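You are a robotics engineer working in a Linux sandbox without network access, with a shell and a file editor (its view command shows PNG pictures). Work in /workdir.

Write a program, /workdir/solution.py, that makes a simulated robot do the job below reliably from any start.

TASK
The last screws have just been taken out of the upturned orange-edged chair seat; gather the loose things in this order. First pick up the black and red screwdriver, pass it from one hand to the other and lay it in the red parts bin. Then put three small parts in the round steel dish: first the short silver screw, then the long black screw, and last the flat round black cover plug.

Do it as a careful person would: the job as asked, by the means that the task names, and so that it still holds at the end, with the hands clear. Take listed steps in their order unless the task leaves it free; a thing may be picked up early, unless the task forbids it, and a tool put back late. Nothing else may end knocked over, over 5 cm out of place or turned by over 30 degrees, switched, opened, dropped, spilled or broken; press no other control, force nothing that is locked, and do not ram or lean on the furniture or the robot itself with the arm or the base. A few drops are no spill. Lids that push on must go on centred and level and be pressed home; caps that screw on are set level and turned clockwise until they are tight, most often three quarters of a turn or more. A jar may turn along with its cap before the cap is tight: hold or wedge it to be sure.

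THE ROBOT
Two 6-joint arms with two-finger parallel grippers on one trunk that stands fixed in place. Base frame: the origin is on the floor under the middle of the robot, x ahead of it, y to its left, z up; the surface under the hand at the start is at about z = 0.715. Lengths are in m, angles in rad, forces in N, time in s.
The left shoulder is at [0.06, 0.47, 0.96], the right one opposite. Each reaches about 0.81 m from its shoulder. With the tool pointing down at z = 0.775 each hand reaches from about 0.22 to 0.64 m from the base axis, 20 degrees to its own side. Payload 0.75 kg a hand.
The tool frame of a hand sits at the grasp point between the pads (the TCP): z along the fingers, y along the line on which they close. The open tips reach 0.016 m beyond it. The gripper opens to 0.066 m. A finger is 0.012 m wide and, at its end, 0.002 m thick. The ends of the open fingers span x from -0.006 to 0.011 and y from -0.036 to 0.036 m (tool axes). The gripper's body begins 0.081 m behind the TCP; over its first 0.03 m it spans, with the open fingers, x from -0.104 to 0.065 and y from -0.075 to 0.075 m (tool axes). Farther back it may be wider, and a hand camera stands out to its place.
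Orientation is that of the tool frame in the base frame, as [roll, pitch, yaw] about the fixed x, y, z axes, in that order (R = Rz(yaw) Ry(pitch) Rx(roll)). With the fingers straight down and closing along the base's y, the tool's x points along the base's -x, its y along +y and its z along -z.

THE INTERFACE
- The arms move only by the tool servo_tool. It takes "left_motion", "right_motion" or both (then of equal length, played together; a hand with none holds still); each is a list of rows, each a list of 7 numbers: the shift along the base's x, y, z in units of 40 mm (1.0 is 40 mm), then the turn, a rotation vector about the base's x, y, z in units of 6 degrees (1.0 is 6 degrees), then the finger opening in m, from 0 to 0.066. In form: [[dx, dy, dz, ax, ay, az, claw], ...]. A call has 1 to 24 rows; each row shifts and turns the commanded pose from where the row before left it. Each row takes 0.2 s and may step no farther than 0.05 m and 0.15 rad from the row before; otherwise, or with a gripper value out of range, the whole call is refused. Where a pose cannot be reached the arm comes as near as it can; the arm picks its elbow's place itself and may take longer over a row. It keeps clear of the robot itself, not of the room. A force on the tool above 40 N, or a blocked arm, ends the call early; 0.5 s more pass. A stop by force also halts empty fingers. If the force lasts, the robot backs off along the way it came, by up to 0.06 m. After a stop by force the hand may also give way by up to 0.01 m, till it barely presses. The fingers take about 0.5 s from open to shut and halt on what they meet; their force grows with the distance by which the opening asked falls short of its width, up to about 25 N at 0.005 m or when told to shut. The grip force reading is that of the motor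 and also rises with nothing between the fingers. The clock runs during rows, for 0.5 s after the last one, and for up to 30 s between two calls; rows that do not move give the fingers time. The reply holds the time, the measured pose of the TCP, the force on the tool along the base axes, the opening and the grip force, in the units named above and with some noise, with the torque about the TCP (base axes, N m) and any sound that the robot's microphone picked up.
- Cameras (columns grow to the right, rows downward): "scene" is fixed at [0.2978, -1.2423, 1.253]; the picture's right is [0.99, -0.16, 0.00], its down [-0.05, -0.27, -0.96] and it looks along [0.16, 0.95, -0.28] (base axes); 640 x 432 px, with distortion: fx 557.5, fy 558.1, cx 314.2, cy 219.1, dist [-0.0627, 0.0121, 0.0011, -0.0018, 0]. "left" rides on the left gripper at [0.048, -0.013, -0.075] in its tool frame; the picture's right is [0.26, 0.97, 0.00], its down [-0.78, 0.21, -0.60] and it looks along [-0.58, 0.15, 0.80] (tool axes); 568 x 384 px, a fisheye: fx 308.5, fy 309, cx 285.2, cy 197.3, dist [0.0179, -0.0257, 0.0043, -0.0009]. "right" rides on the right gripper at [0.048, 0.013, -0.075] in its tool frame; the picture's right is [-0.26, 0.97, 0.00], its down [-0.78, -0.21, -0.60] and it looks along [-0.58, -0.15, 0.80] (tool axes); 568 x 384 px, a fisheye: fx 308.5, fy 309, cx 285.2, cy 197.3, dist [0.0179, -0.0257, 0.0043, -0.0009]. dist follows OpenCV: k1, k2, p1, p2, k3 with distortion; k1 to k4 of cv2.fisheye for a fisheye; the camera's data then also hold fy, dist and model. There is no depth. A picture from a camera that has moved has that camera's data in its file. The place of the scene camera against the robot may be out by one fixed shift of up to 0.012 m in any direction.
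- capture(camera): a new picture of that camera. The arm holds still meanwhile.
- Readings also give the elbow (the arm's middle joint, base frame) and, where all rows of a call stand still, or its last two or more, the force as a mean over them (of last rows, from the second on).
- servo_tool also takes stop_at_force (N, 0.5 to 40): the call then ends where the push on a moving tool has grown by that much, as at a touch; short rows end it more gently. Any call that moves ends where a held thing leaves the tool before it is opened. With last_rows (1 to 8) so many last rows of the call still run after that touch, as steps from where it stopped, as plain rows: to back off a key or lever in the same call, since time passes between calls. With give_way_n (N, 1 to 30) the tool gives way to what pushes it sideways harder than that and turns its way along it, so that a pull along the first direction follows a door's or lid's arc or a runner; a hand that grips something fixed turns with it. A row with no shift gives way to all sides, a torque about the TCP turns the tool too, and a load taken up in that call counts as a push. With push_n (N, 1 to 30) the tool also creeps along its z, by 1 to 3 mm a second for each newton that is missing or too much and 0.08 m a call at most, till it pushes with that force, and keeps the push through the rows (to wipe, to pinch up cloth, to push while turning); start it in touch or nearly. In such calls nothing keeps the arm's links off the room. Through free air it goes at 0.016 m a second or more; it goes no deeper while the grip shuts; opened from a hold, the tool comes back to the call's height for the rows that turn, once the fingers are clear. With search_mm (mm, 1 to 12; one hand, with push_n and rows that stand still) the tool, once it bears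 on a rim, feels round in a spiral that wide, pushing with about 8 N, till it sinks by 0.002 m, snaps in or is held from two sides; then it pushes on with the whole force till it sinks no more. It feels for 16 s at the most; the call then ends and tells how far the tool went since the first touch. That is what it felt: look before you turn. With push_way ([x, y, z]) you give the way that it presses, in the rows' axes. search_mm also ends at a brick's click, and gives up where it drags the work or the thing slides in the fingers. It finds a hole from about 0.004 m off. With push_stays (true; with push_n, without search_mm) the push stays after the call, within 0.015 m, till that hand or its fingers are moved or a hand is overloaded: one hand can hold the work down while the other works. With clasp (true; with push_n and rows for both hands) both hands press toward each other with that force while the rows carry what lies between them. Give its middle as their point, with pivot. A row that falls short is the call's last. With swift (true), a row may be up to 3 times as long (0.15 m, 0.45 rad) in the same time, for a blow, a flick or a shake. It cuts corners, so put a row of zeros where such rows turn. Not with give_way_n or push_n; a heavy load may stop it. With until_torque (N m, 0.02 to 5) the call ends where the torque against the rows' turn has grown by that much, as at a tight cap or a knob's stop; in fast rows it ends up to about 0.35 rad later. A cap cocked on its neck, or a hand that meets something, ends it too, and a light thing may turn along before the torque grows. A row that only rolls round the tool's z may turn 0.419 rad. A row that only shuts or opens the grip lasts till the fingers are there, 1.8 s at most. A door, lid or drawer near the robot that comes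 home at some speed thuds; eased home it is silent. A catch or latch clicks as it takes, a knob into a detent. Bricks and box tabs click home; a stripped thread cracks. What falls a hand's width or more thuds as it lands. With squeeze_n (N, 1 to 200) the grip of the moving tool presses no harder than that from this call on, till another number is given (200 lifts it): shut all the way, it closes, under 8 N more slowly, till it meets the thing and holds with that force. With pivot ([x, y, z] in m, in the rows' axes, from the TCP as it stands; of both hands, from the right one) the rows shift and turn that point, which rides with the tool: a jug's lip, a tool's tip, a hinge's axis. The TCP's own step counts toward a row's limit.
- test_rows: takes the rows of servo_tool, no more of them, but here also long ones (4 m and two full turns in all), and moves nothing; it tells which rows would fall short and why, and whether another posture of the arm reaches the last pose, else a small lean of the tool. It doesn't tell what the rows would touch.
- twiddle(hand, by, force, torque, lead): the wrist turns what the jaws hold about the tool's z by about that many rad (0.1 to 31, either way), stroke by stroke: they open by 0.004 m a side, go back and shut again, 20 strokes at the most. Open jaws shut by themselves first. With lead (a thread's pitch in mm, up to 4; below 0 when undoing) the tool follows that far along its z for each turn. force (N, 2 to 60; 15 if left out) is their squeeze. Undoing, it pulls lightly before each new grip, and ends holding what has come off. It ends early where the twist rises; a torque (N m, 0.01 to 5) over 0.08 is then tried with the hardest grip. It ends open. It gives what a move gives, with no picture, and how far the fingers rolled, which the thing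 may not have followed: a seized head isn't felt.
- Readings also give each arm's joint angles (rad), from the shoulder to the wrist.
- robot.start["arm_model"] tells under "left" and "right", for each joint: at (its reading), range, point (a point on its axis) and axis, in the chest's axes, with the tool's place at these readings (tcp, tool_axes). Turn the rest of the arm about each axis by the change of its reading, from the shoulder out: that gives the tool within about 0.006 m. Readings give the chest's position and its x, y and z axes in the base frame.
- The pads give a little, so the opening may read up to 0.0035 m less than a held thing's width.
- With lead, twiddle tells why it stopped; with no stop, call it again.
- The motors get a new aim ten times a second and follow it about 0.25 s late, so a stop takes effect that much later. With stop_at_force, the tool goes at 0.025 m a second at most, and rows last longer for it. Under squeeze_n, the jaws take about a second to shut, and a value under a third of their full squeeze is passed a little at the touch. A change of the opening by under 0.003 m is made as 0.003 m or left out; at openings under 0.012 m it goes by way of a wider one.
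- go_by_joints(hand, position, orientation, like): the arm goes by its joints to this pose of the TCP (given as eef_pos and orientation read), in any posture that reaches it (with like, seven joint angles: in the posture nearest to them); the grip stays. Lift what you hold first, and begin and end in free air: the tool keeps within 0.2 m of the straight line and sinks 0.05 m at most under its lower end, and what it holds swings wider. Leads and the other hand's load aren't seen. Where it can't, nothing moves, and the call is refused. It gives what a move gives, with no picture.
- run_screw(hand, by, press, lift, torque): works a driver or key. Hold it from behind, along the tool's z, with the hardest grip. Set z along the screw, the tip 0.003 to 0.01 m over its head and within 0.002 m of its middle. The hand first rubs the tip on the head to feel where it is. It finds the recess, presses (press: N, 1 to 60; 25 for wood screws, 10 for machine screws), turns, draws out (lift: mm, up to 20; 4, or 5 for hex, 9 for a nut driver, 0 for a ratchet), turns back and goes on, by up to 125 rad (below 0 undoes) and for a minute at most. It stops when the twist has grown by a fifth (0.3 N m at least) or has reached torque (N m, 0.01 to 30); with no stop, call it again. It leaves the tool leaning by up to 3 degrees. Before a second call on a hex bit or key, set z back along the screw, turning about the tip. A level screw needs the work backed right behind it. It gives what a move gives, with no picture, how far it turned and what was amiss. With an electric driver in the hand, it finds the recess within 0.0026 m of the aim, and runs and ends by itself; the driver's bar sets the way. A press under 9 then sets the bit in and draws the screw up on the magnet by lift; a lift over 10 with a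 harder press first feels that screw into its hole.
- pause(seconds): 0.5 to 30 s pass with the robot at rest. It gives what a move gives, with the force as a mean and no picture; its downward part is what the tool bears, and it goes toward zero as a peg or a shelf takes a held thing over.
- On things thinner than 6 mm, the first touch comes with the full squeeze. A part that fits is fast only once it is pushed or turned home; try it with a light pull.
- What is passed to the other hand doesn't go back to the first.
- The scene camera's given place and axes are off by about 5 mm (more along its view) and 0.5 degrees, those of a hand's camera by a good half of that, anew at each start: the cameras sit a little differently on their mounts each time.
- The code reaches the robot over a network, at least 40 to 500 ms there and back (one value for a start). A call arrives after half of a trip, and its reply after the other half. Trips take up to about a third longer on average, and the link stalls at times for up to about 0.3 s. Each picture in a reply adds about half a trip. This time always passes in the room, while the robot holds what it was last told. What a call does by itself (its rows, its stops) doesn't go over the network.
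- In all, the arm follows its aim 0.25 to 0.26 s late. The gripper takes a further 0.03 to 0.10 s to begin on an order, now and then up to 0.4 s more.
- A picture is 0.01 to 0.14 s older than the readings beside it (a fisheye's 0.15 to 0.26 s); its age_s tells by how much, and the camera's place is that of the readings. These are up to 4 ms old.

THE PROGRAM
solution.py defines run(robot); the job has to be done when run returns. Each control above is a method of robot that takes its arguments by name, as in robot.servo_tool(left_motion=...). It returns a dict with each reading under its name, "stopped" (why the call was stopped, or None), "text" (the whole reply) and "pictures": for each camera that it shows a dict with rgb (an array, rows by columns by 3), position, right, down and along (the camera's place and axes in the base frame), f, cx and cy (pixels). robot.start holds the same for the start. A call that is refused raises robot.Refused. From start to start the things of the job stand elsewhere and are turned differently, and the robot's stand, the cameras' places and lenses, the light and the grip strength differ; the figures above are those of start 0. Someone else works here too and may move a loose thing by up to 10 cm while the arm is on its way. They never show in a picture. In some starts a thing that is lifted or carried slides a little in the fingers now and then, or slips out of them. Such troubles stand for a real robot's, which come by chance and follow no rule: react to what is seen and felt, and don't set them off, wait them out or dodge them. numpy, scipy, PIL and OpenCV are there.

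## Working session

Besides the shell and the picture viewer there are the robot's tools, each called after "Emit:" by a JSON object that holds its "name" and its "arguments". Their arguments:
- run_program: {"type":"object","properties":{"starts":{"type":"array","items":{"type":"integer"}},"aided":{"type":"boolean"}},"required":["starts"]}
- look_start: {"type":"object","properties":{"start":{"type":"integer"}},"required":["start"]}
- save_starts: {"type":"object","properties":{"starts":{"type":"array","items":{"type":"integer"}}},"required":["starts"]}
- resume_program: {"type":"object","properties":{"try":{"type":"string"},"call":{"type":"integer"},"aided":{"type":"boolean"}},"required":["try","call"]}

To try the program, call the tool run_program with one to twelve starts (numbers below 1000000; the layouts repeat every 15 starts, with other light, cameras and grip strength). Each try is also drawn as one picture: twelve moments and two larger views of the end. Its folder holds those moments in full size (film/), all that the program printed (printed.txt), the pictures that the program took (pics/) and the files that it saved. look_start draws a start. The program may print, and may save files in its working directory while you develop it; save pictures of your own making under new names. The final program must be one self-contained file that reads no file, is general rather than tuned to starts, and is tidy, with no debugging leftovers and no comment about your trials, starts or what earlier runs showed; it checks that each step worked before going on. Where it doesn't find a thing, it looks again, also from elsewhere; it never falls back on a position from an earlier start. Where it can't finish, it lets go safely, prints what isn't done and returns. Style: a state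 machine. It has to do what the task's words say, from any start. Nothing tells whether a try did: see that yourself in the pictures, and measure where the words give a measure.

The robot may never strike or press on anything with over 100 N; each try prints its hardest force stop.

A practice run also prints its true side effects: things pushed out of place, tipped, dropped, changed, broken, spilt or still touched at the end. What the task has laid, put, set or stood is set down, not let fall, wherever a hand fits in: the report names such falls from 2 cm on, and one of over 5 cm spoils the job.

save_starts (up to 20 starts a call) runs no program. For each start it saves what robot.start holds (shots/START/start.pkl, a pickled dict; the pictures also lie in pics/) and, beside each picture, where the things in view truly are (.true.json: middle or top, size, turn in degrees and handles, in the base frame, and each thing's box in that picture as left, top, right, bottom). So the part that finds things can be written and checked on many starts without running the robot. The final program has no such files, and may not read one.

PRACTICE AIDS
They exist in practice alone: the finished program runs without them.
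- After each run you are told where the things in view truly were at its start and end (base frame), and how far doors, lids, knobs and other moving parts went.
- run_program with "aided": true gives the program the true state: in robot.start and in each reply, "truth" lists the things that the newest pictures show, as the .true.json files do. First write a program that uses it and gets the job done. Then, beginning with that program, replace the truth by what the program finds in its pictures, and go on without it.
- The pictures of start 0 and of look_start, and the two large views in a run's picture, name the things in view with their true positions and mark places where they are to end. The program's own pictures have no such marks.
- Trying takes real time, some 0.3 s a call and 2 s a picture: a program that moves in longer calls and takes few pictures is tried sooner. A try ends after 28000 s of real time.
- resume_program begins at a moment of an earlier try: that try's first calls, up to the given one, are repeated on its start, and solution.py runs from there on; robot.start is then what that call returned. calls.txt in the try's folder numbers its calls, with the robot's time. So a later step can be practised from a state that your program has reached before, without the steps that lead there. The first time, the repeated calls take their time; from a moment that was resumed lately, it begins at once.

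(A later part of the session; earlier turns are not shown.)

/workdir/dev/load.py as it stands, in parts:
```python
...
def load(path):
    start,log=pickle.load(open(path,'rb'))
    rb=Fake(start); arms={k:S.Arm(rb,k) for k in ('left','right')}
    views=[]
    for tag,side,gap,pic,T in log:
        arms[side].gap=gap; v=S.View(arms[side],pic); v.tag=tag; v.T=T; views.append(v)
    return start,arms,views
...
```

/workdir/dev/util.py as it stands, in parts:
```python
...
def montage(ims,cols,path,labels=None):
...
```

```bash
cd /workdir/dev && cat parts/60_job*
```

```text
# ---------------------------------------------------------------- the job

# Hand, place of the tool, swing off the line from the shoulder and lean, both in degrees.
SURVEY = [("right", (0.36, -0.42, 1.02), 0, -10), ("left", (0.38, 0.33, 1.02), 15, -12),
          ("left", (0.52, 0.25, 0.98), 35, -5), ("left", (0.50, 0.10, 0.96), 10, 8),
          ("left", (0.36, 0.08, 0.96), 55, 0), ("left", (0.36, 0.22, 0.94), -25, 10),
          ("right", (0.52, -0.33, 1.00), -15, -10), ("right", (0.50, -0.14, 0.98), 15, 3),
          ("right", (0.42, 0.02, 0.96), -20, 20), ("right", (0.30, 0.00, 0.94), -35, 0),
          ("right", (0.30, -0.18, 0.96), 15, -15)]
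SEARCH_SPOTS = np.array(list(itertools.product((0.24, 0.37, 0.5, 0.63), (-0.36, -0.18, 0.0, 0.18, 0.36))))
HOVER = 0.035 * UP
MOST_SETBACKS = 7
MOST_SETBACKS = 3  #DBG


class Job:
    """The state machine: each state is a method that does one step, checks it and returns the next state."""

    def __init__(self, robot):
        self.robot, self.scene = robot, Scene()
        self.left, self.right = self.arms = [Arm(robot, "left"), Arm(robot, "right")]
        self.calibration = None
        self.todo = [Driver, SHORT_SCREW, LONG_SCREW, PLUG]
        self.setbacks = 0
        self.passed = False
        self.arm = self.left
        self.leads, self.doubted = {}, np.zeros(3)
        self.overview = robot.start["pictures"]["scene"]["rgb"]
        self.found = self.held = self.relay = None
        self.if_holding, self.if_empty = None, self.survey

    def run(self):
        state = self.survey
        while state:
            LOG('STATE', state.__name__)  #DBG
            try:
                state = state()
            except (Trouble, self.robot.Refused) as trouble:
                print(f"{state.__name__}: {trouble}")
                LOG('TROUBLE',trouble)  #DBG
                self.setbacks += 1
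                retry = self.recover if self.setbacks <= MOST_SETBACKS else self.give_up
                state = {self.give_up: self.finish, self.finish: None}.get(state, retry)
        print("Not put away: " + ", ".join(thing.name for thing in self.todo) if self.todo else "All put away.")

    # ------------------------------------------------------------ moving and looking

    def other(self, arm):
        return self.right if arm is self.left else self.left

    def travel(self, arm, pose, opening=None):
        gap = arm.gap if opening is None else opening
        arm.follow(self.scene.route(arm, self.other(arm), pose, max(gap, arm.gap)), opening)
        arm.learn_bias()

    def park(self, arm):
        place = np.array([0.34, arm.shoulder[1], 1.0])
        if length(arm.pose.p - place) > 0.08:
            self.travel(arm, Pose(place, downward(0.0, 0.0)))

    def go(self, arm, pose, opening=None):
        self.park(self.other(arm))
        self.travel(arm, pose, opening)

    def look(self, arm):
        view = View(arm, self.robot.capture(camera=arm.side)["pictures"][arm.side])
        if self.calibration:
            self.calibration.add(view, self.scene.seat)
        return view

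    def note_dish(self, views):
        """Takes the dish's place from these views, and tells whether they show it."""
        dishes = [dish for view in views for dish in Dish.sightings(view, self.scene.seat, self.scene.dish)]
        LOG('dish',dishes[-2:])  #DBG
        self.scene.dish = max(dishes, key=merit, default=self.scene.dish)
        return bool(dishes)

    def note_bin(self, views):
        found = Bin.find(views, self.scene.seat, self.scene.bin)
        LOG('bin',found and (found.place,round(np.degrees(bearing(found.frame.R[:,0]))),len(found.maps)))  #DBG
        self.scene.bin = found or self.scene.bin
        return bool(found)

    def bin_moved(self):
        """Whether the fixed camera shows the bin elsewhere than last time; the earlier views of it then count no more."""
        before, self.overview = self.overview, self.robot.capture(camera="scene")["pictures"]["scene"]["rgb"]
        gains = white_balance([before])
        moved = Bin.has_moved(recoloured(before, gains), recoloured(self.overview, gains))
        if moved and self.scene.bin:
            self.scene.bin = self.scene.bin._replace(maps=[])
        return moved

    def reaches(self, place):
        return [length((place - arm.shoulder)[:2]) for arm in self.arms]

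    def look_at(self, target, distance, arm=None, slant=0.0):
        if arm is None:
            left, right = self.reaches(target)
            arm = self.right if right < max(left, 0.68) else self.left
        pose = self.scene.lookout(arm, target, distance, slant)
        if pose:
            self.go(arm, pose, None if len(arm.load) else OPEN)
        return self.look(arm)

    def spots_round(self, place):
        """Where to look for a thing: where it was last, if anywhere, and then ever farther round there."""
        spots = SEARCH_SPOTS + [0.03 * np.sin(2.5 * self.setbacks), 0.045 * (-1) ** self.setbacks]
        if place is not None:
            spots = [place] + sorted(spots, key=lambda spot: length(spot - place[:2]))
        return [at_height(spot, self.scene.seat.ground(spot)) for spot in spots]

    def seek_bin(self):
        """Looks at the bin, and from further sides if fewer than three views show it where it now stands."""
        self.bin_moved()
        if not any(self.note_bin([self.look_at(spot + 0.06 * UP, 0.35, self.right)])
                   for spot in self.spots_round(self.scene.bin and self.scene.bin.place)):
            raise Trouble("the bin is not in sight")
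        for ahead, slant in ((-0.06, 0.35), (0.06, -0.35), (-0.06, -0.35)):
            if len(self.scene.bin.maps) < 3:
                self.note_bin([self.look_at(self.scene.bin.place + [ahead, 0.0, 0.06], 0.35, self.right, slant=slant)])

    def seek_dish(self, slant=0.0):
        """Finds the dish and returns a view that is aimed at it."""
        for spot in self.spots_round(self.scene.dish and self.scene.dish.place):
            for _ in range(3):
                view = self.look_at(spot, 0.25, self.right, slant)
                if not self.note_dish([view]):
                    break
                if length(self.scene.dish.place - spot) < 0.02:
                    return view
                spot = self.scene.dish.place
        raise Trouble("the dish is not in sight")

    def shut(self, arm, narrowest, widest):
        arm.set_fingers(0.0, 0.006)
        LOG('gap', arm.side, arm.gap)  #DBG
        if not narrowest <= arm.gap <= widest:
            width = arm.gap
            arm.set_fingers(min(width + 0.03, OPEN))
            arm.line(backed(arm.pose, 0.06))
            raise Trouble(f"the {arm.side} fingers shut to {1000 * width:.0f} mm, which is no proper hold")

    @staticmethod
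    def lift(arm, height):
        arm.line(backed(arm.pose, 0.02).shifted(height * UP))

    @staticmethod
    def let_go(arm, by):
        arm.load = NO_LOAD
        arm.set_fingers(min(arm.gap + by, OPEN), 0.005)

    def release_at(self, arm, pose, by):
        arm.line(pose, step=0.004, free=False)
        LOG('release err',(arm.pose.p-pose.p)*1000)  #DBG
        arm.insist_on(pose, 0.012)
        SNAP(self,'pre-release')  #DBG
        self.let_go(arm, by)
        arm.line(backed(arm.pose, 0.06))

    # ------------------------------------------------------------ states

    def survey(self):
        views = []
        for side, place, swing, lean in SURVEY:
            arm, place = getattr(self, side), np.array(place) + 0.01 * self.setbacks * UP
            self.go(arm, Pose(place, downward(arm.bearing_to(place) + np.radians(swing), np.radians(lean))), OPEN)
            views.append(self.look(arm))
        for arm in self.arms:
            own = [view for view in views if view.arm is arm]
            fit_mount(arm, own)
            gains = white_balance([view.rgb for view in own])
            arm.gains = arm.gains * gains
            for view in own:
                view.rgb = recoloured(view.rgb, gains)
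                view.refresh()
        calibration = Calibration(self.arms, views, Seat(views))
        self.scene.seat, self.calibration = Seat(views), calibration
        self.note_dish(views)
        self.note_bin(views)
        for thing in self.todo:
            sightings = [found for view in views for found in thing.sightings(view, self.scene.seat)]
            if sightings:
                self.leads[thing] = max(sightings, key=merit).place
        self.if_empty = self.find_containers
        return self.find_containers

    def find_containers(self):
        if not self.scene.dish:
            self.seek_dish()
        if not self.scene.bin:
            self.seek_bin()
        return self.find_driver

    def find_driver(self):
        for spot in self.spots_round(self.leads.get(Driver)):
            sightings = Driver.sightings(self.look_at(spot, 0.32), self.scene.seat)
            if sightings:
                self.found = max(sightings, key=merit)
                self.leads[Driver] = self.found.place
                return self.pick_driver
        raise Trouble("the screwdriver is not in sight")

    def driver_pinch(self, arm, station, slack, steepest):
        place, ground = self.found.at(station), self.scene.seat.ground(self.found.at(Driver.BALANCE))
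        return self.scene.pinch(arm, ground, place, 0.0025, bearing(self.found.axis), slack, 0.06, steepest)

    def grip_driver(self, arm, pose, narrowest):
        self.arm = arm
        self.go(arm, backed(pose, 0.07), 0.06)
        view = self.look(arm)
        LOG('still there',self.found.likeness(view, Driver.evidence(view)))  #DBG
        if self.found.likeness(view, Driver.evidence(view)).max() < 0.35:
            raise Trouble("the screwdriver is no longer where it was")
        arm.approach(pose)
        self.shut(arm, narrowest, 0.036)
        self.held = self.found.between_fingers(arm.pose)

    def pick_driver(self):
        """The left hand takes the handle by its belly, which leaves the neck for the right one."""
        arm = self.right if self.passed else self.left
        pose = self.driver_pinch(arm, Driver.NECK if self.passed else Driver.BELLY, 0.03, 0.5)
        if not pose:
            return self.draw_driver
        self.grip_driver(arm, pose, 0.015)
        if self.passed:
            arm.load, self.if_holding = self.held.swept(), self.lay_driver
            self.lift(arm, TABLE_Z + Bin.HEIGHT + 0.02 - pose.p[2])
        else:
            arm.load, self.if_holding = self.held.spheres(), self.hand_over
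        return self.if_holding

    def part_places(self):
        return np.reshape([place for thing, place in self.leads.items() if thing is not Driver], (-1, 3))

    def draw_driver(self):
        """Slides a screwdriver that lies too far off for a good hold nearer to the hand."""
        arms = [self.right] if self.passed else self.arms
        for station, arm in itertools.product((Driver.NECK, 0.025, 0.17, 0.21), arms):
            pose = self.driver_pinch(arm, station, 0.4 if station < 0.15 else 0.7, 0.85)
            if pose:
                self.grip_driver(arm, pose, 0.001)
                ground = self.scene.seat.ground(self.found.at(Driver.BALANCE))
                goal = self.scene.resting(arm, self.held, ground, arms[0], self.part_places())
                arm.line(pose.shifted(0.008 * UP), free=False)
                arm.line(goal.shifted(0.005 * UP), free=False)
                self.leads[Driver] = self.held.carried(goal).place
                self.release_at(arm, goal, 0.025)
                return self.find_driver
        raise Trouble("the screwdriver is out of reach")

    def hand_over(self):
        scene, giver, taker = self.scene, self.left, self.right
        wanted = scene.neck_grip(taker)
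        give, take = scene.meeting(giver, self.held, taker, wanted)
        self.lift(giver, 0.03)
        self.go(giver, give)
        giver.settle(give, 0.005)
        self.travel(taker, scene.watching(take), OPEN)
        driver = self.held.carried(giver.pose).seen_again(self.look(taker), giver.pose.R[:, 1])
        if not driver:
            raise Trouble("the right camera does not see the screwdriver in the left hand")
        axes = turn(np.cross(take.R @ wanted.axis, driver.axis)) @ take.R
        taker.approach(Pose.holding(wanted.at(Driver.NECK), driver.at(Driver.NECK), axes), scene.NECK_GAP)
        SNAP(self,'pre-take')  #DBG
        self.shut(taker, 0.015, 0.036)
        self.held = driver.between_fingers(taker.pose)
        self.arm, self.passed, self.if_holding, taker.load = taker, True, self.lay_driver, self.held.swept()
        self.let_go(giver, 0.04)
        giver.line(backed(giver.pose, 0.07))
        SNAP(self,'taken')  #DBG
        return self.lay_driver

    def lay_driver(self):
        scene, arm = self.scene, self.arm
        self.seek_bin()
        plan = scene.plan_laying(arm, self.held)
        if not plan:
            raise Trouble("the hand cannot get the screwdriver down into the bin")
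        rest, over, pose = plan
        self.leads[Driver], self.if_empty = rest.place, self.check_driver
        self.go(arm, over)
        if self.bin_moved() and length(scene.bin.place - self.doubted) > 0.008:
            self.doubted = scene.bin.place
            raise Trouble("the bin seems to have moved")
        LOG('rest',rest.place,np.degrees([bearing(rest.axis),np.arcsin(rest.axis[2])]))  #DBG
        self.lower_driver(arm, over, pose)
        SNAP(self,'pre-release')  #DBG
        self.let_go(arm, 0.016)
        scene.laid = rest
        arm.line(backed(arm.pose, 0.09))
        return self.check_driver

    def lower_driver(self, arm, over, pose):
        """Sets the butt on the bin's floor; if the handle has sagged, the hand then sinks on an arc round the butt."""
        def butt(sag):
            return self.held.sagged(sag).at(Driver.STATIONS[0])

        mouth = at_height(over.out(butt(0.0)), TABLE_Z + Bin.HEIGHT + 0.03)
        entry = Pose.holding(butt(self.held.sag_in(self.look(arm))), mouth, over.R)
        arm.line(entry)
        arc = [Pose.holding(butt(sag), pose.out(butt(0.0)), pose.R)
               for sag in [*np.arange(1.1 * self.held.sag_in(self.look(arm)), 0.09, -0.12), 0.0]]
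        arm.line(arc[0].toward(entry, 0.25))
        for step in [arc[0].toward(entry, 0.08)] + arc:
            arm.line(step, step=0.004, free=False)
            LOG('arc err',(arm.pose.p-step.p)*1000,round(1000*length(arm.pose.p - pose.p)))  #DBG
            if length(arm.pose.p - pose.p) > 0.028:
                arm.insist_on(step, 0.014)
            elif length(arm.pose.p - step.p) > 0.008:
                break

    def check_driver(self):
        for slant in (0.0, 0.35, -0.35):
            view = self.look_at(self.scene.bin.place + 0.06 * UP, 0.3, self.right, slant=slant)
            SNAP(self,'laid')  #DBG
            if self.note_bin([view]) and self.scene.bin.holds_handle(view):
                return self.next_thing()
        self.scene.laid, self.if_empty = None, self.find_driver
        raise Trouble("the screwdriver is not in the bin")

    def next_thing(self):
        self.todo.pop(0)
        self.if_empty, self.setbacks = self.find_part, 0
        return self.find_part if self.todo else self.finish

    def sight_part(self, view):
        """The sightings, within reach and outside the dish, of the part whose turn it is."""
        return [found for found in self.todo[0].sightings(view, self.scene.seat)
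                if length((found.place - self.scene.dish.place)[:2]) > Dish.RIM and min(self.reaches(found.place)) < 0.71]

    def demand(self, found):
        """The score that a sighting needs: more where another part lies, less near where this one got lost."""
        own, *others = (length((found.place - self.leads.get(part, np.inf))[:2]) for part in self.todo)
        if min(others, default=np.inf) < 0.025:
            return 0.88
        return 0.72 if own < 0.1 and self.setbacks else 0.8

    def find_part(self):
        """Looks from several sides until two views agree on where the part is and how it rests."""
        part, slants = self.todo[0], itertools.cycle((-0.15, 0.2, -0.4, 0.4))
        for spot in self.spots_round(self.leads.get(part)):
            earlier = []
            for slant in itertools.islice(slants, 4):
                sightings = self.sight_part(self.look_at(spot, 0.21 if earlier else 0.27, slant=slant))
                LOG('sight',[(f.place.round(4),f.axis.round(2),round(f.score,2)) for f in sightings])  #DBG
                self.found = max((new.joined(old) for new in sightings for old in earlier), key=merit, default=None)
                if self.found and self.found.score > self.demand(self.found):
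                    LOG('joined',self.found.place,self.found.axis,self.found.score)  #DBG
                    self.leads[part] = self.found.place
                    return self.pick_part
                best = max(sightings, key=merit, default=None)
                if best and best.score > self.demand(best) - 0.05:
                    spot, earlier = best.place, earlier + sightings
                elif not earlier:
                    break
        raise Trouble(f"the {part.name} is not in sight")

    def part_pinch(self):
        """The hand to take the part, and its pose; an easy pose goes before a tight one, then right before left."""
        for limit, arm in itertools.product((1.1, 4.0), (self.right, self.left)):
            if arm is self.left:
                self.relay = self.scene.relay(self.left, self.right, self.calibration.views)
            pose = self.scene.pinch(arm, self.found.ground, *self.todo[0].handhold(self.found), limit=limit,
                                    best_lean=self.relay[2] if arm is self.left else 0.0)
            if pose:
                return arm, pose
        raise Trouble(f"the {self.todo[0].name} is out of reach")

    def pick_part(self):
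        part, found = self.todo[0], self.found
        arm, pose = self.part_pinch()
        self.arm = arm
        self.go(arm, backed(pose, 0.07), Scene.PART_GAP)
        shift = self.last_look(arm)
        place, pose = found.place + shift, pose.shifted(shift)
        arm.approach(pose)
        SNAP(self,'pre-pinch')  #DBG
        self.shut(arm, 0.0015, 2 * part.head + 0.004)
        if found.axis[2] > 0.9 and arm.gap > part.head + part.shank - 0.001:
            # The very tips have caught the head, which lies flat on the ground: take the shank instead.
            arm.set_fingers(Scene.PART_GAP)
            arm.approach(pose.shifted(0.0015 * UP))
            self.shut(arm, 0.0015, 2 * part.head + 0.004)
        self.held = Hold(arm.pose.into(at_height(place, found.ground)) * [1, 0, 1], np.arcsin(-pose.R[2, 0]))
        arm.load = part.spheres(arm.pose.into(place) * [1, 0, 1], found.axis @ pose.R)
        self.if_holding = self.lay_part if arm is self.right else self.bring_nearer
        self.lift(arm, 0.015)
        SNAP(self,'lifted')  #DBG
        return self.if_holding

    def last_look(self, arm):
        """By how much the hand, just short of the part, sees it off its place."""
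        posture = self.found.scores.argmax()
        shifts = [seen.places[posture] - self.found.place for seen in self.sight_part(self.look(arm)) if seen.score > 0.8]
        shift = min(shifts, key=length, default=np.zeros(3))
        LOG('shift',shift*1000,len(shifts))  #DBG
        if length(shift) > 0.008:
            self.leads[self.todo[0]] = self.found.place + shift
            raise Trouble(f"the {self.todo[0].name} is no longer where it was")
        return shift

    def set_down(self, pose):
        self.go(self.arm, pose.shifted(0.02 * UP))
        self.arm.line(pose.shifted(0.008 * UP), step=0.004)
        self.leads[self.todo[0]] = pose.out(self.held.foot)
        self.release_at(self.arm, pose, 0.014)

    def bring_nearer(self):
        """The left hand cannot reach the dish, so it sets the part down where the right one can."""
        pose = self.held.over(self.left, *self.relay)
        self.go(self.left, pose.shifted(HOVER))
        self.note_dish([self.look(self.left)])
        LOG('room',self.scene.elbow_room(self.calibration.views)(self.relay[0]))  #DBG
        if self.scene.elbow_room(self.calibration.views)(self.relay[0]) < 0.02:
            self.relay = self.scene.relay(self.left, self.right, self.calibration.views, self.held.lean)
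            raise Trouble("the spot on the table is no longer bare")
        self.set_down(pose)
        return self.find_part

    def lay_part(self):
        scene, arm = self.scene, self.arm
        expected, pose = scene.dish.place, scene.dish_pose(arm, self.held)
        self.if_empty = self.check_part
        self.go(arm, pose.shifted(HOVER))
        if not self.note_dish([self.look(arm)]):
            self.seek_dish()
        if length(scene.dish.place - expected) > 0.01:
            raise Trouble("the dish is no longer where it was")
        self.set_down(pose.shifted(scene.dish.place - expected))
        return self.check_part

    def check_part(self):
        part = self.todo[0]
        for slant in (0.0, 0.35, -0.35):
            view = self.seek_dish(slant)
            contents = self.scene.dish.contents(view)
            new = cdist(contents, self.scene.contents).min(1, initial=1.0) > 0.004
            LOG('contents',len(self.scene.contents),len(contents),new.sum())  #DBG
            if new.sum() * Dish.PITCH ** 2 > 0.3 * part.area:
                self.scene.contents = contents
                return self.next_thing()
        self.if_empty = self.find_part
        raise Trouble(f"the {part.name} is not in the dish")

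    def recover(self):
        """Gets the hands into free air and takes the job up again where it stands."""
        reply = self.robot.pause(seconds=0.5)
        for arm in (self.other(self.arm), self.arm):
            arm.read(reply)
            halted = arm.halted
            if len(arm.load) and arm.gap < 0.001:
                self.leads[self.todo[0]] = arm.pose.p
            if arm.opening == 0 and (arm.gap < 0.001 or not len(arm.load)):
                self.let_go(arm, 0.02)
            if halted:
                if not len(arm.load):
                    with suppress(Trouble):
                        arm.line(backed(arm.pose, 0.05))
                arm.withdraw()
        return self.if_holding if len(self.arm.load) else self.if_empty

    def give_up(self):
        """Sets down whatever is still in a hand."""
        self.recover()
        arm = self.arm
        if len(arm.load):
            if self.todo[0] is Driver:
                pose = self.scene.resting(arm, self.held, TABLE_Z if self.passed else SEAT_Z, arm, self.part_places())
            else:
                pose = self.held.over(arm, *self.scene.relay(arm, arm, self.calibration.views))
            self.go(arm, pose.shifted(HOVER))
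            self.release_at(arm, pose, 0.025)
        return self.finish

    def finish(self):
        for arm in (self.arm, self.other(self.arm)):
            self.park(arm)


def merit(sighting):
    return sighting.score


def run(robot):
    Job(robot).run()
```

```bash
cd /workdir/dev && cat load.py pics.py t47.py t40.py t42.py dbg.py; ls /workdir; ls -d /workdir/*/032* /workdir/032* 2>/dev/null
```

```text
import sys,glob,pickle,types,time
sys.path.insert(0,'/workdir/dev')
from util import montage
import numpy as np, cv2
np.set_printoptions(precision=4,suppress=True,linewidth=200)
def build(upto='99'):
    src=''.join(open(f).read() for f in sorted(glob.glob('/workdir/dev/parts/*.py')) if f.split('/')[-1][:2]<=upto)
    open('/workdir/dev/built.py','w').write(src)
    return src
build()
import built as S
class Fake:
    def __init__(s,start): s.start=start
def load(path):
    start,log=pickle.load(open(path,'rb'))
    rb=Fake(start); arms={k:S.Arm(rb,k) for k in ('left','right')}
    views=[]
    for tag,side,gap,pic,T in log:
        arms[side].gap=gap; v=S.View(arms[side],pic); v.tag=tag; v.T=T; views.append(v)
    return start,arms,views
def run_views(run):
    d=pickle.load(open(f'/workdir/runs/{run}/dump.pkl','rb')); rb=Fake(d['start']); arms={k:S.Arm(rb,k) for k in ('left','right')}
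    for k,(e,m) in d['arms'].items(): arms[k].error=e; arms[k].mount=S.Pose(*m)
    views=[]
    for side,dd in d['views']:
        v=S.View.__new__(S.View); v.__dict__.update(dd); v.camera=S.Pose(*dd['camera']); v.arm=arms[side]; v.patterns={}; views.append(v)
    if int(run[:3])<=20:
        for a in arms.values():
            g=S.white_balance([v.rgb for v in views[:11] if v.arm is a])
            for v in views:
                if v.arm is a: v.rgb=S.recoloured(v.rgb,g)
    return arms,views,S.Seat(views[:11])
import sys,glob; sys.path.insert(0,'/workdir/dev')
from util import *
ims=[];lab=[]
for a in sys.argv[1:]:
    d,sl=a.split('@'); fs=sorted(glob.glob(f'/workdir/runs/{d}/pics/*.png'))
    for q in sl.split(','):
        for f in (eval(f'fs[{q}]') if ':' in q else [fs[int(q)]]): ims.append(np.array(Image.open(f).convert('RGB').resize((426,288)))); lab.append(d+' '+str(fs.index(f))+' '+f.split('/')[-1])
montage(ims,4,'/workdir/dev/m.png',lab)
from load import *
from PIL import Image
seen=set(); rows=[]
for d in sorted(glob.glob('/workdir/runs/0*_start*'))[::-1]:
    n=d.split('start')[-1]
    R=sorted(glob.glob(d+'/pics/*right.png')); L=sorted(glob.glob(d+'/pics/*left.png'))
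    if n in seen or len(R)<7 or len(L)<6 or not n.isdigit(): continue
    seen.add(n); g=lambda f:np.array(Image.open(f).convert('RGB'))
    rows.append((int(np.median(g(R[1])[20:150,100:350,1])),int(n),int(np.median(g(L[2])[20:150,200:400,1])),int(g(R[0]).mean()),int(g(L[0]).mean()),d.split('/')[-1][:3]))
print('woodR start clothL meanR0 meanL0 run'); print(' | '.join(' '.join(map(str,r)) for r in sorted(rows)))
from load import *
from built import *
import built
# t40.py PART run:x,y:slice ...
part=eval(sys.argv[1]); ims=[];lab=[]
for a in sys.argv[2:]:
    run,xy,sl=a.split('@'); p=np.array(eval(xy)); arms,views,seat=run_views(run); g=seat.ground(p)
    for v in eval('views[%s]'%sl):
        sh=v.sheet(p,0.03,0.001,g+0.006,coarsest=0.0016)
        if sh.seen.mean()<0.7: continue
        DBG.clear(); part.sightings(v,seat)
        c=[d for d in DBG if length(d[0].place[:2]-p)<0.02 and d[0].ground==g]
        if not c:
            w=v.sheet(p,0.0295,0.0007,g+0.006).rgb; ims.append(cv2.resize(np.vstack([w,0*w]),(128,256))); lab.append('%d none'%views.index(v)); continue
        s,w,e,m=max(c,key=lambda d:d[0].score)
        ims.append(cv2.resize(np.vstack([w,np.dstack([e*255]*3).astype(np.uint8)]),(128,256))); lab.append('%d %.2f %s'%(views.index(v),s.score,'%d'%np.degrees(bearing(s.axis)) if abs(s.axis[2])<.9 else 'up' if s.axis[2]>0 else 'dn'))
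        print(lab[-1],m.round(2))
montage(ims[:48],12,'m.png',lab)
from load import *
from built import *
import built,os
built.LOG=lambda *a:0
# clusters of sightings per part
ims=[];lab=[]
for run in sys.argv[2:]:
    arms,views,seat=run_views(run)
    for part in eval(os.environ.get("P","SHORT_SCREW,LONG_SCREW,PLUG")):
        cl=[]
        for v in views[:48]:
            DBG.clear(); part.sightings(v,seat)
            for s,w,e,m in DBG:
                if s.score<0.67: continue
                for c in cl:
                    if length(c[0][0].place-s.place)<0.02: c.append((s,w,e)); break
                else: cl.append([(s,w,e)])
        out=[]
        for c in cl:
            c.sort(key=lambda d:-d[0].score); s=c[0][0]
            r=min(length((s.place-a.shoulder)[:2]) for a in arms.values())
            if r>0.73: continue
            edge=s.ground==SEAT_Z and seat.beyond(s.place)>-0.03
            out.append('(%.2f,%.2f)%s%s %s n%d'%(*s.place[:2],'S' if s.ground==SEAT_Z else 'T','E' if edge else '','/'.join('%.2f'%d[0].score for d in c[:2]),len(c)))
            if edge or (len(c)>1 and len(c)<4 and s.score<0.88): ims.append(cv2.resize(np.vstack([c[0][1],np.dstack([c[0][2]*255]*3).astype(np.uint8)]),(128,256))); lab.append('%s %s %.2f'%(run[-2:],part.name[:2],s.score))
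        print(run,part.name[:5],' | '.join(out),flush=True)
if ims: montage(ims[:48],12,sys.argv[1],lab)


import pickle as _pk, time as _tm, traceback as _tb
np.set_printoptions(precision=4, suppress=True, linewidth=200)
_F = {}
def LOG(*a):
    if 'f' not in _F: _F['f'] = open('log.txt', 'w')
    print(f"[{_F.get('n',0)} {_F.get('t',0):.0f}]", *a, file=_F['f'], flush=True)
def SNAP(job, tag):
    if not SNAPS: return
    r = job.robot.capture(camera='scene')
    name = {'screwdriver': 'cross-head screwdriver', 'short silver screw': 'short screw', 'long black screw': 'long screw', 'cover plug': 'cover plug'}[job.todo[0].name]
    T = [(t['centre'], t['yaw'], t['tilt'], t['foot_top_z']) for t in r.get('truth', []) if t['name'] == name]
    ex = ''
    if isinstance(job.held, Driver):
        d = job.held.carried(job.arm.pose); ex = (d.place, round(np.degrees(bearing(d.axis))), round(np.degrees(np.arcsin(d.axis[2]))))
    LOG('SNAP', tag, 'tcp', job.arm.pose.p, 'gap', job.arm.gap, 'true', T, 'believed', ex)
class _Spy:
    def __init__(s, robot): s.r, s.start, s.Refused = robot, robot.start, robot.Refused
    def __getattr__(s, k):
        def call(**kw):
            r = getattr(s.r, k)(**kw); _F['n'] = _F.get('n', 0) + 1; _F['t'] = r.get('time', _F.get('t', 0))
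            if k == 'servo_tool':
                side = 'left' if 'left_motion' in kw else 'right'
                extra = [l for l in r['text'].split('\n') if l and not l.startswith(('left_', 'right_', 'time', 'chest'))]
                _F.setdefault('calls', []).append((_F['n'], side, kw, {a: b for a, b in r.items() if a not in ('pictures',)}))
                if r['stopped'] or any(w in ' '.join(extra) for w in ('reach', 'ound', 'thud')): LOG('!!', r['stopped'], extra, r[side + '_contact_force'])
            return r
        return call
def run(robot):
    _F.clear()
    job = Job(_Spy(robot)); t = _tm.process_time()
    try: job.run()
    except SystemExit: pass
    except Exception: LOG(_tb.format_exc()); print(_tb.format_exc()[-600:])
    LOG('END cpu', round(_tm.process_time() - t), [(a.error * 1000).round(1) for a in job.arms])
    views = job.calibration.views if job.calibration else []
    _pk.dump(dict(start=robot.start, calls=_F.get('calls'), arms={a.side: (a.error, tuple(a.mount)) for a in job.arms},
                  views=[(v.arm.side, {k: (tuple(x) if k == 'camera' else x) for k, x in v.__dict__.items() if k not in ('arm', 'patterns')}) for v in views]), open('dump.pkl', 'wb'))
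dev
pics
runs
shots
solution.py
start0
/workdir/runs/032_start69
/workdir/runs/032_start70
/workdir/runs/032_start71
/workdir/runs/032_start72
/workdir/runs/032_start73
/workdir/runs/032_start74
/workdir/runs/032_start75
/workdir/runs/032_start76
/workdir/runs/032_start77
/workdir/runs/032_start78
/workdir/runs/032_start79
/workdir/runs/032_start91
```

```bash
cd /workdir/dev && ls /workdir/runs/032_start73/pics | head -50 | tr '\n' ' '; ls /workdir/runs/032_start73/pics/*.png | wc -l; python pics.py 032_start73@0:16; python t47.py
```

```text
000_left.json 000_left.png 000_right.json 000_right.png 000_scene.json 000_scene.png 004_right.json 004_right.png 006_left.json 006_left.png 009_left.json 009_left.png 011_left.json 011_left.png 014_left.json 014_left.png 016_left.json 016_left.png 021_right.json 021_right.png 023_right.json 023_right.png 026_right.json 026_right.png 028_right.json 028_right.png 031_right.json 031_right.png 035_right.json 035_right.png 037_left.json 037_left.png 040_left.json 040_left.png 042_left.json 042_left.png 045_left.json 045_left.png 047_left.json 047_left.png 052_right.json 052_right.png 054_right.json 054_right.png 057_right.json 057_right.png 059_right.json 059_right.png 062_right.json 062_right.png 165
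woodR start clothL meanR0 meanL0 run
117 6 72 87 107 018 | 122 63 67 80 97 031 | 122 76 80 84 107 032 | 123 68 75 97 101 031 | 124 77 82 82 104 032 | 125 52 69 93 107 030 | 127 11 72 90 93 021 | 127 75 69 90 102 032 | 128 49 77 92 108 028 | 133 65 80 87 106 031 | 133 71 76 95 99 032 | 134 69 141 86 79 032 | 136 42 77 95 117 024 | 138 9 150 105 95 019 | 138 58 74 90 100 031 | 140 51 82 98 111 028 | 141 46 85 98 117 027 | 141 64 69 82 81 031 | 142 14 100 95 93 019 | 142 36 85 107 119 021 | 142 45 88 100 113 027 | 142 62 75 89 92 031 | 143 8 74 92 103 018 | 144 13 78 100 106 019 | 144 91 77 88 119 032 | 145 5 66 87 83 018 | 146 54 146 84 98 030 | 147 1 68 105 92 017 | 148 3 73 83 106 017 | 149 0 82 98 132 018 | 149 47 84 98 117 029 | 149 59 125 97 105 031 | 149 60 106 94 149 031 | 150 12 94 96 114 019 | 150 48 81 100 105 030 | 150 50 76 102 109 027 | 151 61 75 103 92 031 | 152 20 78 100 112 019 | 152 21 83 105 108 019 | 153 7 72 101 103 018 | 153 70 75 101 114 032 | 153 79 73 97 97 032 | 156 53 79 119 99 027 | 156 78 73 102 109 032 | 158 25 74 100 104 021 | 161 66 74 133 83 031 | 163 4 85 105 94 018 | 164 72 71 103 74 032 | 166 55 86 117 106 030 | 168 57 75 117 110 031 | 170 56 79 119 94 027 | 171 67 78 101 113 031 | 174 27 88 115 102 025 | 175 74 133 107 100 032 | 179 2 89 106 115 017 | 185 10 77 121 99 019 | 254 73 65 168 97 032
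```

View /workdir/dev/m.png

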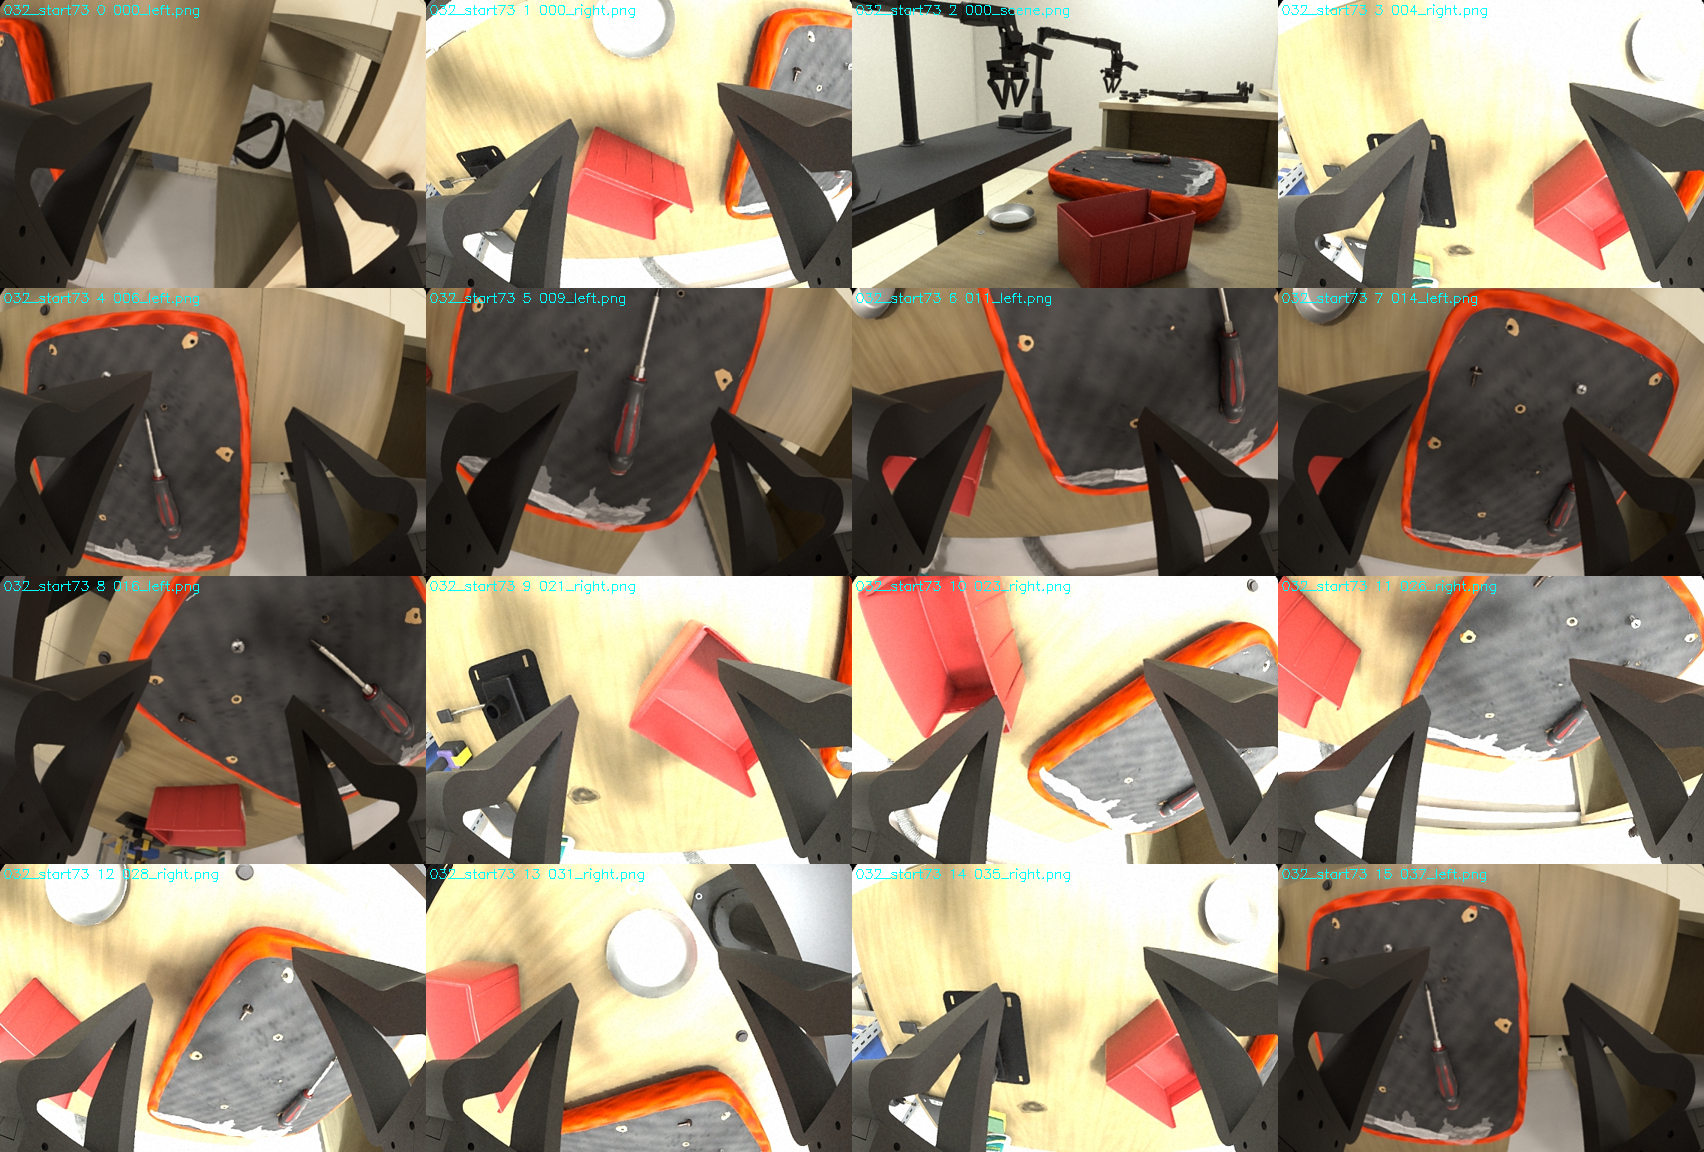

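Emit:
{"name": "save_starts", "arguments": {"starts": [2000,2001,2002,2003,2004,2005,2006,2007,2008,2009,2010,2011,2012,2013,2014,2015,2016,2017,2018,2019]}}

```text
shots/2000: start.pkl, pics/000_scene.true.json, pics/000_right.true.json, pics/000_left.true.json
shots/2001: start.pkl, pics/000_scene.true.json, pics/000_right.true.json, pics/000_left.true.json
shots/2002: start.pkl, pics/000_scene.true.json, pics/000_right.true.json, pics/000_left.true.json
shots/2003: start.pkl, pics/000_scene.true.json, pics/000_right.true.json, pics/000_left.true.json
shots/2004: start.pkl, pics/000_scene.true.json, pics/000_right.true.json, pics/000_left.true.json
shots/2005: start.pkl, pics/000_scene.true.json, pics/000_right.true.json, pics/000_left.true.json
shots/2006: start.pkl, pics/000_scene.true.json, pics/000_right.true.json, pics/000_left.true.json
shots/2007: start.pkl, pics/000_scene.true.json, pics/000_right.true.json, pics/000_left.true.json
shots/2008: start.pkl, pics/000_scene.true.json, pics/000_right.true.json, pics/000_left.true.json
shots/2009: start.pkl, pics/000_scene.true.json, pics/000_right.true.json, pics/000_left.true.json
shots/2010: start.pkl, pics/000_scene.true.json, pics/000_right.true.json, pics/000_left.true.json
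shots/2011: start.pkl, pics/000_scene.true.json, pics/000_right.true.json, pics/000_left.true.json
shots/2012: start.pkl, pics/000_scene.true.json, pics/000_right.true.json, pics/000_left.true.json
shots/2013: start.pkl, pics/000_scene.true.json, pics/000_right.true.json, pics/000_left.true.json
shots/2014: start.pkl, pics/000_scene.true.json, pics/000_right.true.json, pics/000_left.true.json
shots/2015: start.pkl, pics/000_scene.true.json, pics/000_right.true.json, pics/000_left.true.json
shots/2016: start.pkl, pics/000_scene.true.json, pics/000_right.true.json, pics/000_left.true.json
shots/2017: start.pkl, pics/000_scene.true.json, pics/000_right.true.json, pics/000_left.true.json
shots/2018: start.pkl, pics/000_scene.true.json, pics/000_right.true.json, pics/000_left.true.json
shots/2019: start.pkl, pics/000_scene.true.json, pics/000_right.true.json, pics/000_left.true.json
```

Emit:
{"name": "save_starts", "arguments": {"starts": [2020,2021,2022,2023,2024,2025,2026,2027,2028,2029,2030,2031,2032,2033,2034,2035,2036,2037,2038,2039]}}

```text
shots/2020: start.pkl, pics/000_scene.true.json, pics/000_right.true.json, pics/000_left.true.json
shots/2021: start.pkl, pics/000_scene.true.json, pics/000_right.true.json, pics/000_left.true.json
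shots/2022: start.pkl, pics/000_scene.true.json, pics/000_right.true.json, pics/000_left.true.json
shots/2023: start.pkl, pics/000_scene.true.json, pics/000_right.true.json, pics/000_left.true.json
shots/2024: start.pkl, pics/000_scene.true.json, pics/000_right.true.json, pics/000_left.true.json
shots/2025: start.pkl, pics/000_scene.true.json, pics/000_right.true.json, pics/000_left.true.json
shots/2026: start.pkl, pics/000_scene.true.json, pics/000_right.true.json, pics/000_left.true.json
shots/2027: start.pkl, pics/000_scene.true.json, pics/000_right.true.json, pics/000_left.true.json
shots/2028: start.pkl, pics/000_scene.true.json, pics/000_right.true.json, pics/000_left.true.json
shots/2029: start.pkl, pics/000_scene.true.json, pics/000_right.true.json, pics/000_left.true.json
shots/2030: start.pkl, pics/000_scene.true.json, pics/000_right.true.json, pics/000_left.true.json
shots/2031: start.pkl, pics/000_scene.true.json, pics/000_right.true.json, pics/000_left.true.json
shots/2032: start.pkl, pics/000_scene.true.json, pics/000_right.true.json, pics/000_left.true.json
shots/2033: start.pkl, pics/000_scene.true.json, pics/000_right.true.json, pics/000_left.true.json
shots/2034: start.pkl, pics/000_scene.true.json, pics/000_right.true.json, pics/000_left.true.json
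shots/2035: start.pkl, pics/000_scene.true.json, pics/000_right.true.json, pics/000_left.true.json
shots/2036: start.pkl, pics/000_scene.true.json, pics/000_right.true.json, pics/000_left.true.json
shots/2037: start.pkl, pics/000_scene.true.json, pics/000_right.true.json, pics/000_left.true.json
shots/2038: start.pkl, pics/000_scene.true.json, pics/000_right.true.json, pics/000_left.true.json
shots/2039: start.pkl, pics/000_scene.true.json, pics/000_right.true.json, pics/000_left.true.json
```

Emit:
{"name": "save_starts", "arguments": {"starts": [2040,2041,2042,2043,2044,2045,2046,2047,2048,2049,2050,2051,2052,2053,2054,2055,2056,2057,2058,2059]}}

```text
shots/2040: start.pkl, pics/000_scene.true.json, pics/000_right.true.json, pics/000_left.true.json
shots/2041: start.pkl, pics/000_scene.true.json, pics/000_right.true.json, pics/000_left.true.json
shots/2042: start.pkl, pics/000_scene.true.json, pics/000_right.true.json, pics/000_left.true.json
shots/2043: start.pkl, pics/000_scene.true.json, pics/000_right.true.json, pics/000_left.true.json
shots/2044: start.pkl, pics/000_scene.true.json, pics/000_right.true.json, pics/000_left.true.json
shots/2045: start.pkl, pics/000_scene.true.json, pics/000_right.true.json, pics/000_left.true.json
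shots/2046: start.pkl, pics/000_scene.true.json, pics/000_right.true.json, pics/000_left.true.json
shots/2047: start.pkl, pics/000_scene.true.json, pics/000_right.true.json, pics/000_left.true.json
shots/2048: start.pkl, pics/000_scene.true.json, pics/000_right.true.json, pics/000_left.true.json
shots/2049: start.pkl, pics/000_scene.true.json, pics/000_right.true.json, pics/000_left.true.json
shots/2050: start.pkl, pics/000_scene.true.json, pics/000_right.true.json, pics/000_left.true.json
shots/2051: start.pkl, pics/000_scene.true.json, pics/000_right.true.json, pics/000_left.true.json
shots/2052: start.pkl, pics/000_scene.true.json, pics/000_right.true.json, pics/000_left.true.json
shots/2053: start.pkl, pics/000_scene.true.json, pics/000_right.true.json, pics/000_left.true.json
shots/2054: start.pkl, pics/000_scene.true.json, pics/000_right.true.json, pics/000_left.true.json
shots/2055: start.pkl, pics/000_scene.true.json, pics/000_right.true.json, pics/000_left.true.json
shots/2056: start.pkl, pics/000_scene.true.json, pics/000_right.true.json, pics/000_left.true.json
shots/2057: start.pkl, pics/000_scene.true.json, pics/000_right.true.json, pics/000_left.true.json
shots/2058: start.pkl, pics/000_scene.true.json, pics/000_right.true.json, pics/000_left.true.json
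shots/2059: start.pkl, pics/000_scene.true.json, pics/000_right.true.json, pics/000_left.true.json
```

Emit:
{"name": "save_starts", "arguments": {"starts": [2060,2061,2062,2063,2064,2065,2066,2067,2068,2069,2070,2071,2072,2073,2074,2075,2076,2077,2078,2079]}}

```text
shots/2060: start.pkl, pics/000_scene.true.json, pics/000_right.true.json, pics/000_left.true.json
shots/2061: start.pkl, pics/000_scene.true.json, pics/000_right.true.json, pics/000_left.true.json
shots/2062: start.pkl, pics/000_scene.true.json, pics/000_right.true.json, pics/000_left.true.json
shots/2063: start.pkl, pics/000_scene.true.json, pics/000_right.true.json, pics/000_left.true.json
shots/2064: start.pkl, pics/000_scene.true.json, pics/000_right.true.json, pics/000_left.true.json
shots/2065: start.pkl, pics/000_scene.true.json, pics/000_right.true.json, pics/000_left.true.json
shots/2066: start.pkl, pics/000_scene.true.json, pics/000_right.true.json, pics/000_left.true.json
shots/2067: start.pkl, pics/000_scene.true.json, pics/000_right.true.json, pics/000_left.true.json
shots/2068: start.pkl, pics/000_scene.true.json, pics/000_right.true.json, pics/000_left.true.json
shots/2069: start.pkl, pics/000_scene.true.json, pics/000_right.true.json, pics/000_left.true.json
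shots/2070: start.pkl, pics/000_scene.true.json, pics/000_right.true.json, pics/000_left.true.json
shots/2071: start.pkl, pics/000_scene.true.json, pics/000_right.true.json, pics/000_left.true.json
shots/2072: start.pkl, pics/000_scene.true.json, pics/000_right.true.json, pics/000_left.true.json
shots/2073: start.pkl, pics/000_scene.true.json, pics/000_right.true.json, pics/000_left.true.json
shots/2074: start.pkl, pics/000_scene.true.json, pics/000_right.true.json, pics/000_left.true.json
shots/2075: start.pkl, pics/000_scene.true.json, pics/000_right.true.json, pics/000_left.true.json
shots/2076: start.pkl, pics/000_scene.true.json, pics/000_right.true.json, pics/000_left.true.json
shots/2077: start.pkl, pics/000_scene.true.json, pics/000_right.true.json, pics/000_left.true.json
shots/2078: start.pkl, pics/000_scene.true.json, pics/000_right.true.json, pics/000_left.true.json
shots/2079: start.pkl, pics/000_scene.true.json, pics/000_right.true.json, pics/000_left.true.json
```

Emit:
{"name": "save_starts", "arguments": {"starts": [2080,2081,2082,2083,2084,2085,2086,2087,2088,2089,2090,2091,2092,2093,2094,2095,2096,2097,2098,2099]}}

```text
shots/2080: start.pkl, pics/000_scene.true.json, pics/000_right.true.json, pics/000_left.true.json
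shots/2081: start.pkl, pics/000_scene.true.json, pics/000_right.true.json, pics/000_left.true.json
shots/2082: start.pkl, pics/000_scene.true.json, pics/000_right.true.json, pics/000_left.true.json
shots/2083: start.pkl, pics/000_scene.true.json, pics/000_right.true.json, pics/000_left.true.json
shots/2084: start.pkl, pics/000_scene.true.json, pics/000_right.true.json, pics/000_left.true.json
shots/2085: start.pkl, pics/000_scene.true.json, pics/000_right.true.json, pics/000_left.true.json
shots/2086: start.pkl, pics/000_scene.true.json, pics/000_right.true.json, pics/000_left.true.json
shots/2087: start.pkl, pics/000_scene.true.json, pics/000_right.true.json, pics/000_left.true.json
shots/2088: start.pkl, pics/000_scene.true.json, pics/000_right.true.json, pics/000_left.true.json
shots/2089: start.pkl, pics/000_scene.true.json, pics/000_right.true.json, pics/000_left.true.json
shots/2090: start.pkl, pics/000_scene.true.json, pics/000_right.true.json, pics/000_left.true.json
shots/2091: start.pkl, pics/000_scene.true.json, pics/000_right.true.json, pics/000_left.true.json
shots/2092: start.pkl, pics/000_scene.true.json, pics/000_right.true.json, pics/000_left.true.json
shots/2093: start.pkl, pics/000_scene.true.json, pics/000_right.true.json, pics/000_left.true.json
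shots/2094: start.pkl, pics/000_scene.true.json, pics/000_right.true.json, pics/000_left.true.json
shots/2095: start.pkl, pics/000_scene.true.json, pics/000_right.true.json, pics/000_left.true.json
shots/2096: start.pkl, pics/000_scene.true.json, pics/000_right.true.json, pics/000_left.true.json
shots/2097: start.pkl, pics/000_scene.true.json, pics/000_right.true.json, pics/000_left.true.json
shots/2098: start.pkl, pics/000_scene.true.json, pics/000_right.true.json, pics/000_left.true.json
shots/2099: start.pkl, pics/000_scene.true.json, pics/000_right.true.json, pics/000_left.true.json
```

```bash
cd /workdir/dev && cat > t48.py <<'E'
import glob,pickle,numpy as np
from util import *
rows=[]
for d in sorted(glob.glob('/workdir/shots/*/start.pkl')):
    s=pickle.load(open(d,'rb')); n=int(d.split('/')[-2])
    rows.append((n,*[s['pictures'][k]['rgb'].mean() for k in ('right','left','scene')],*[(s['pictures'][k]['rgb'].max(-1)>250).mean()*100 for k in ('right','left','scene')]))
rows=np.array(rows); ims=[];lab=[]
for c,k in enumerate(('right','left','scene')):
    o=rows[rows[:,1+c].argsort()]
    print(k,[(int(r[0]),int(r[1+c]),int(r[4+c])) for r in list(o[:4])+list(o[-6:])])
    for r in list(o[:2])+list(o[-4:]):
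        s=pickle.load(open('/workdir/shots/%d/start.pkl'%r[0],'rb')); ims.append(np.array(Image.fromarray(s['pictures'][k]['rgb']).resize((284,192)))); lab.append('%d %s'%(r[0],k))
montage(ims,6,'m.png',lab)
E
python t48.py
```

```text
right [(2000, 75, 0), (2066, 80, 0), (2037, 80, 0), (18, 81, 0), (2076, 117, 2), (2080, 118, 5), (2008, 118, 5), (2063, 121, 2), (10, 121, 1), (2095, 121, 4)]
left [(2037, 80, 0), (2014, 80, 0), (5, 83, 0), (2030, 84, 0), (2046, 123, 7), (15, 124, 13), (2007, 129, 10), (2042, 129, 8), (0, 132, 14), (2041, 133, 10)]
scene [(2082, 93, 0), (2035, 96, 0), (2020, 98, 0), (2061, 99, 0), (2001, 136, 3), (2008, 137, 10), (18, 137, 15), (8, 138, 2), (0, 144, 7), (2094, 150, 15)]
```

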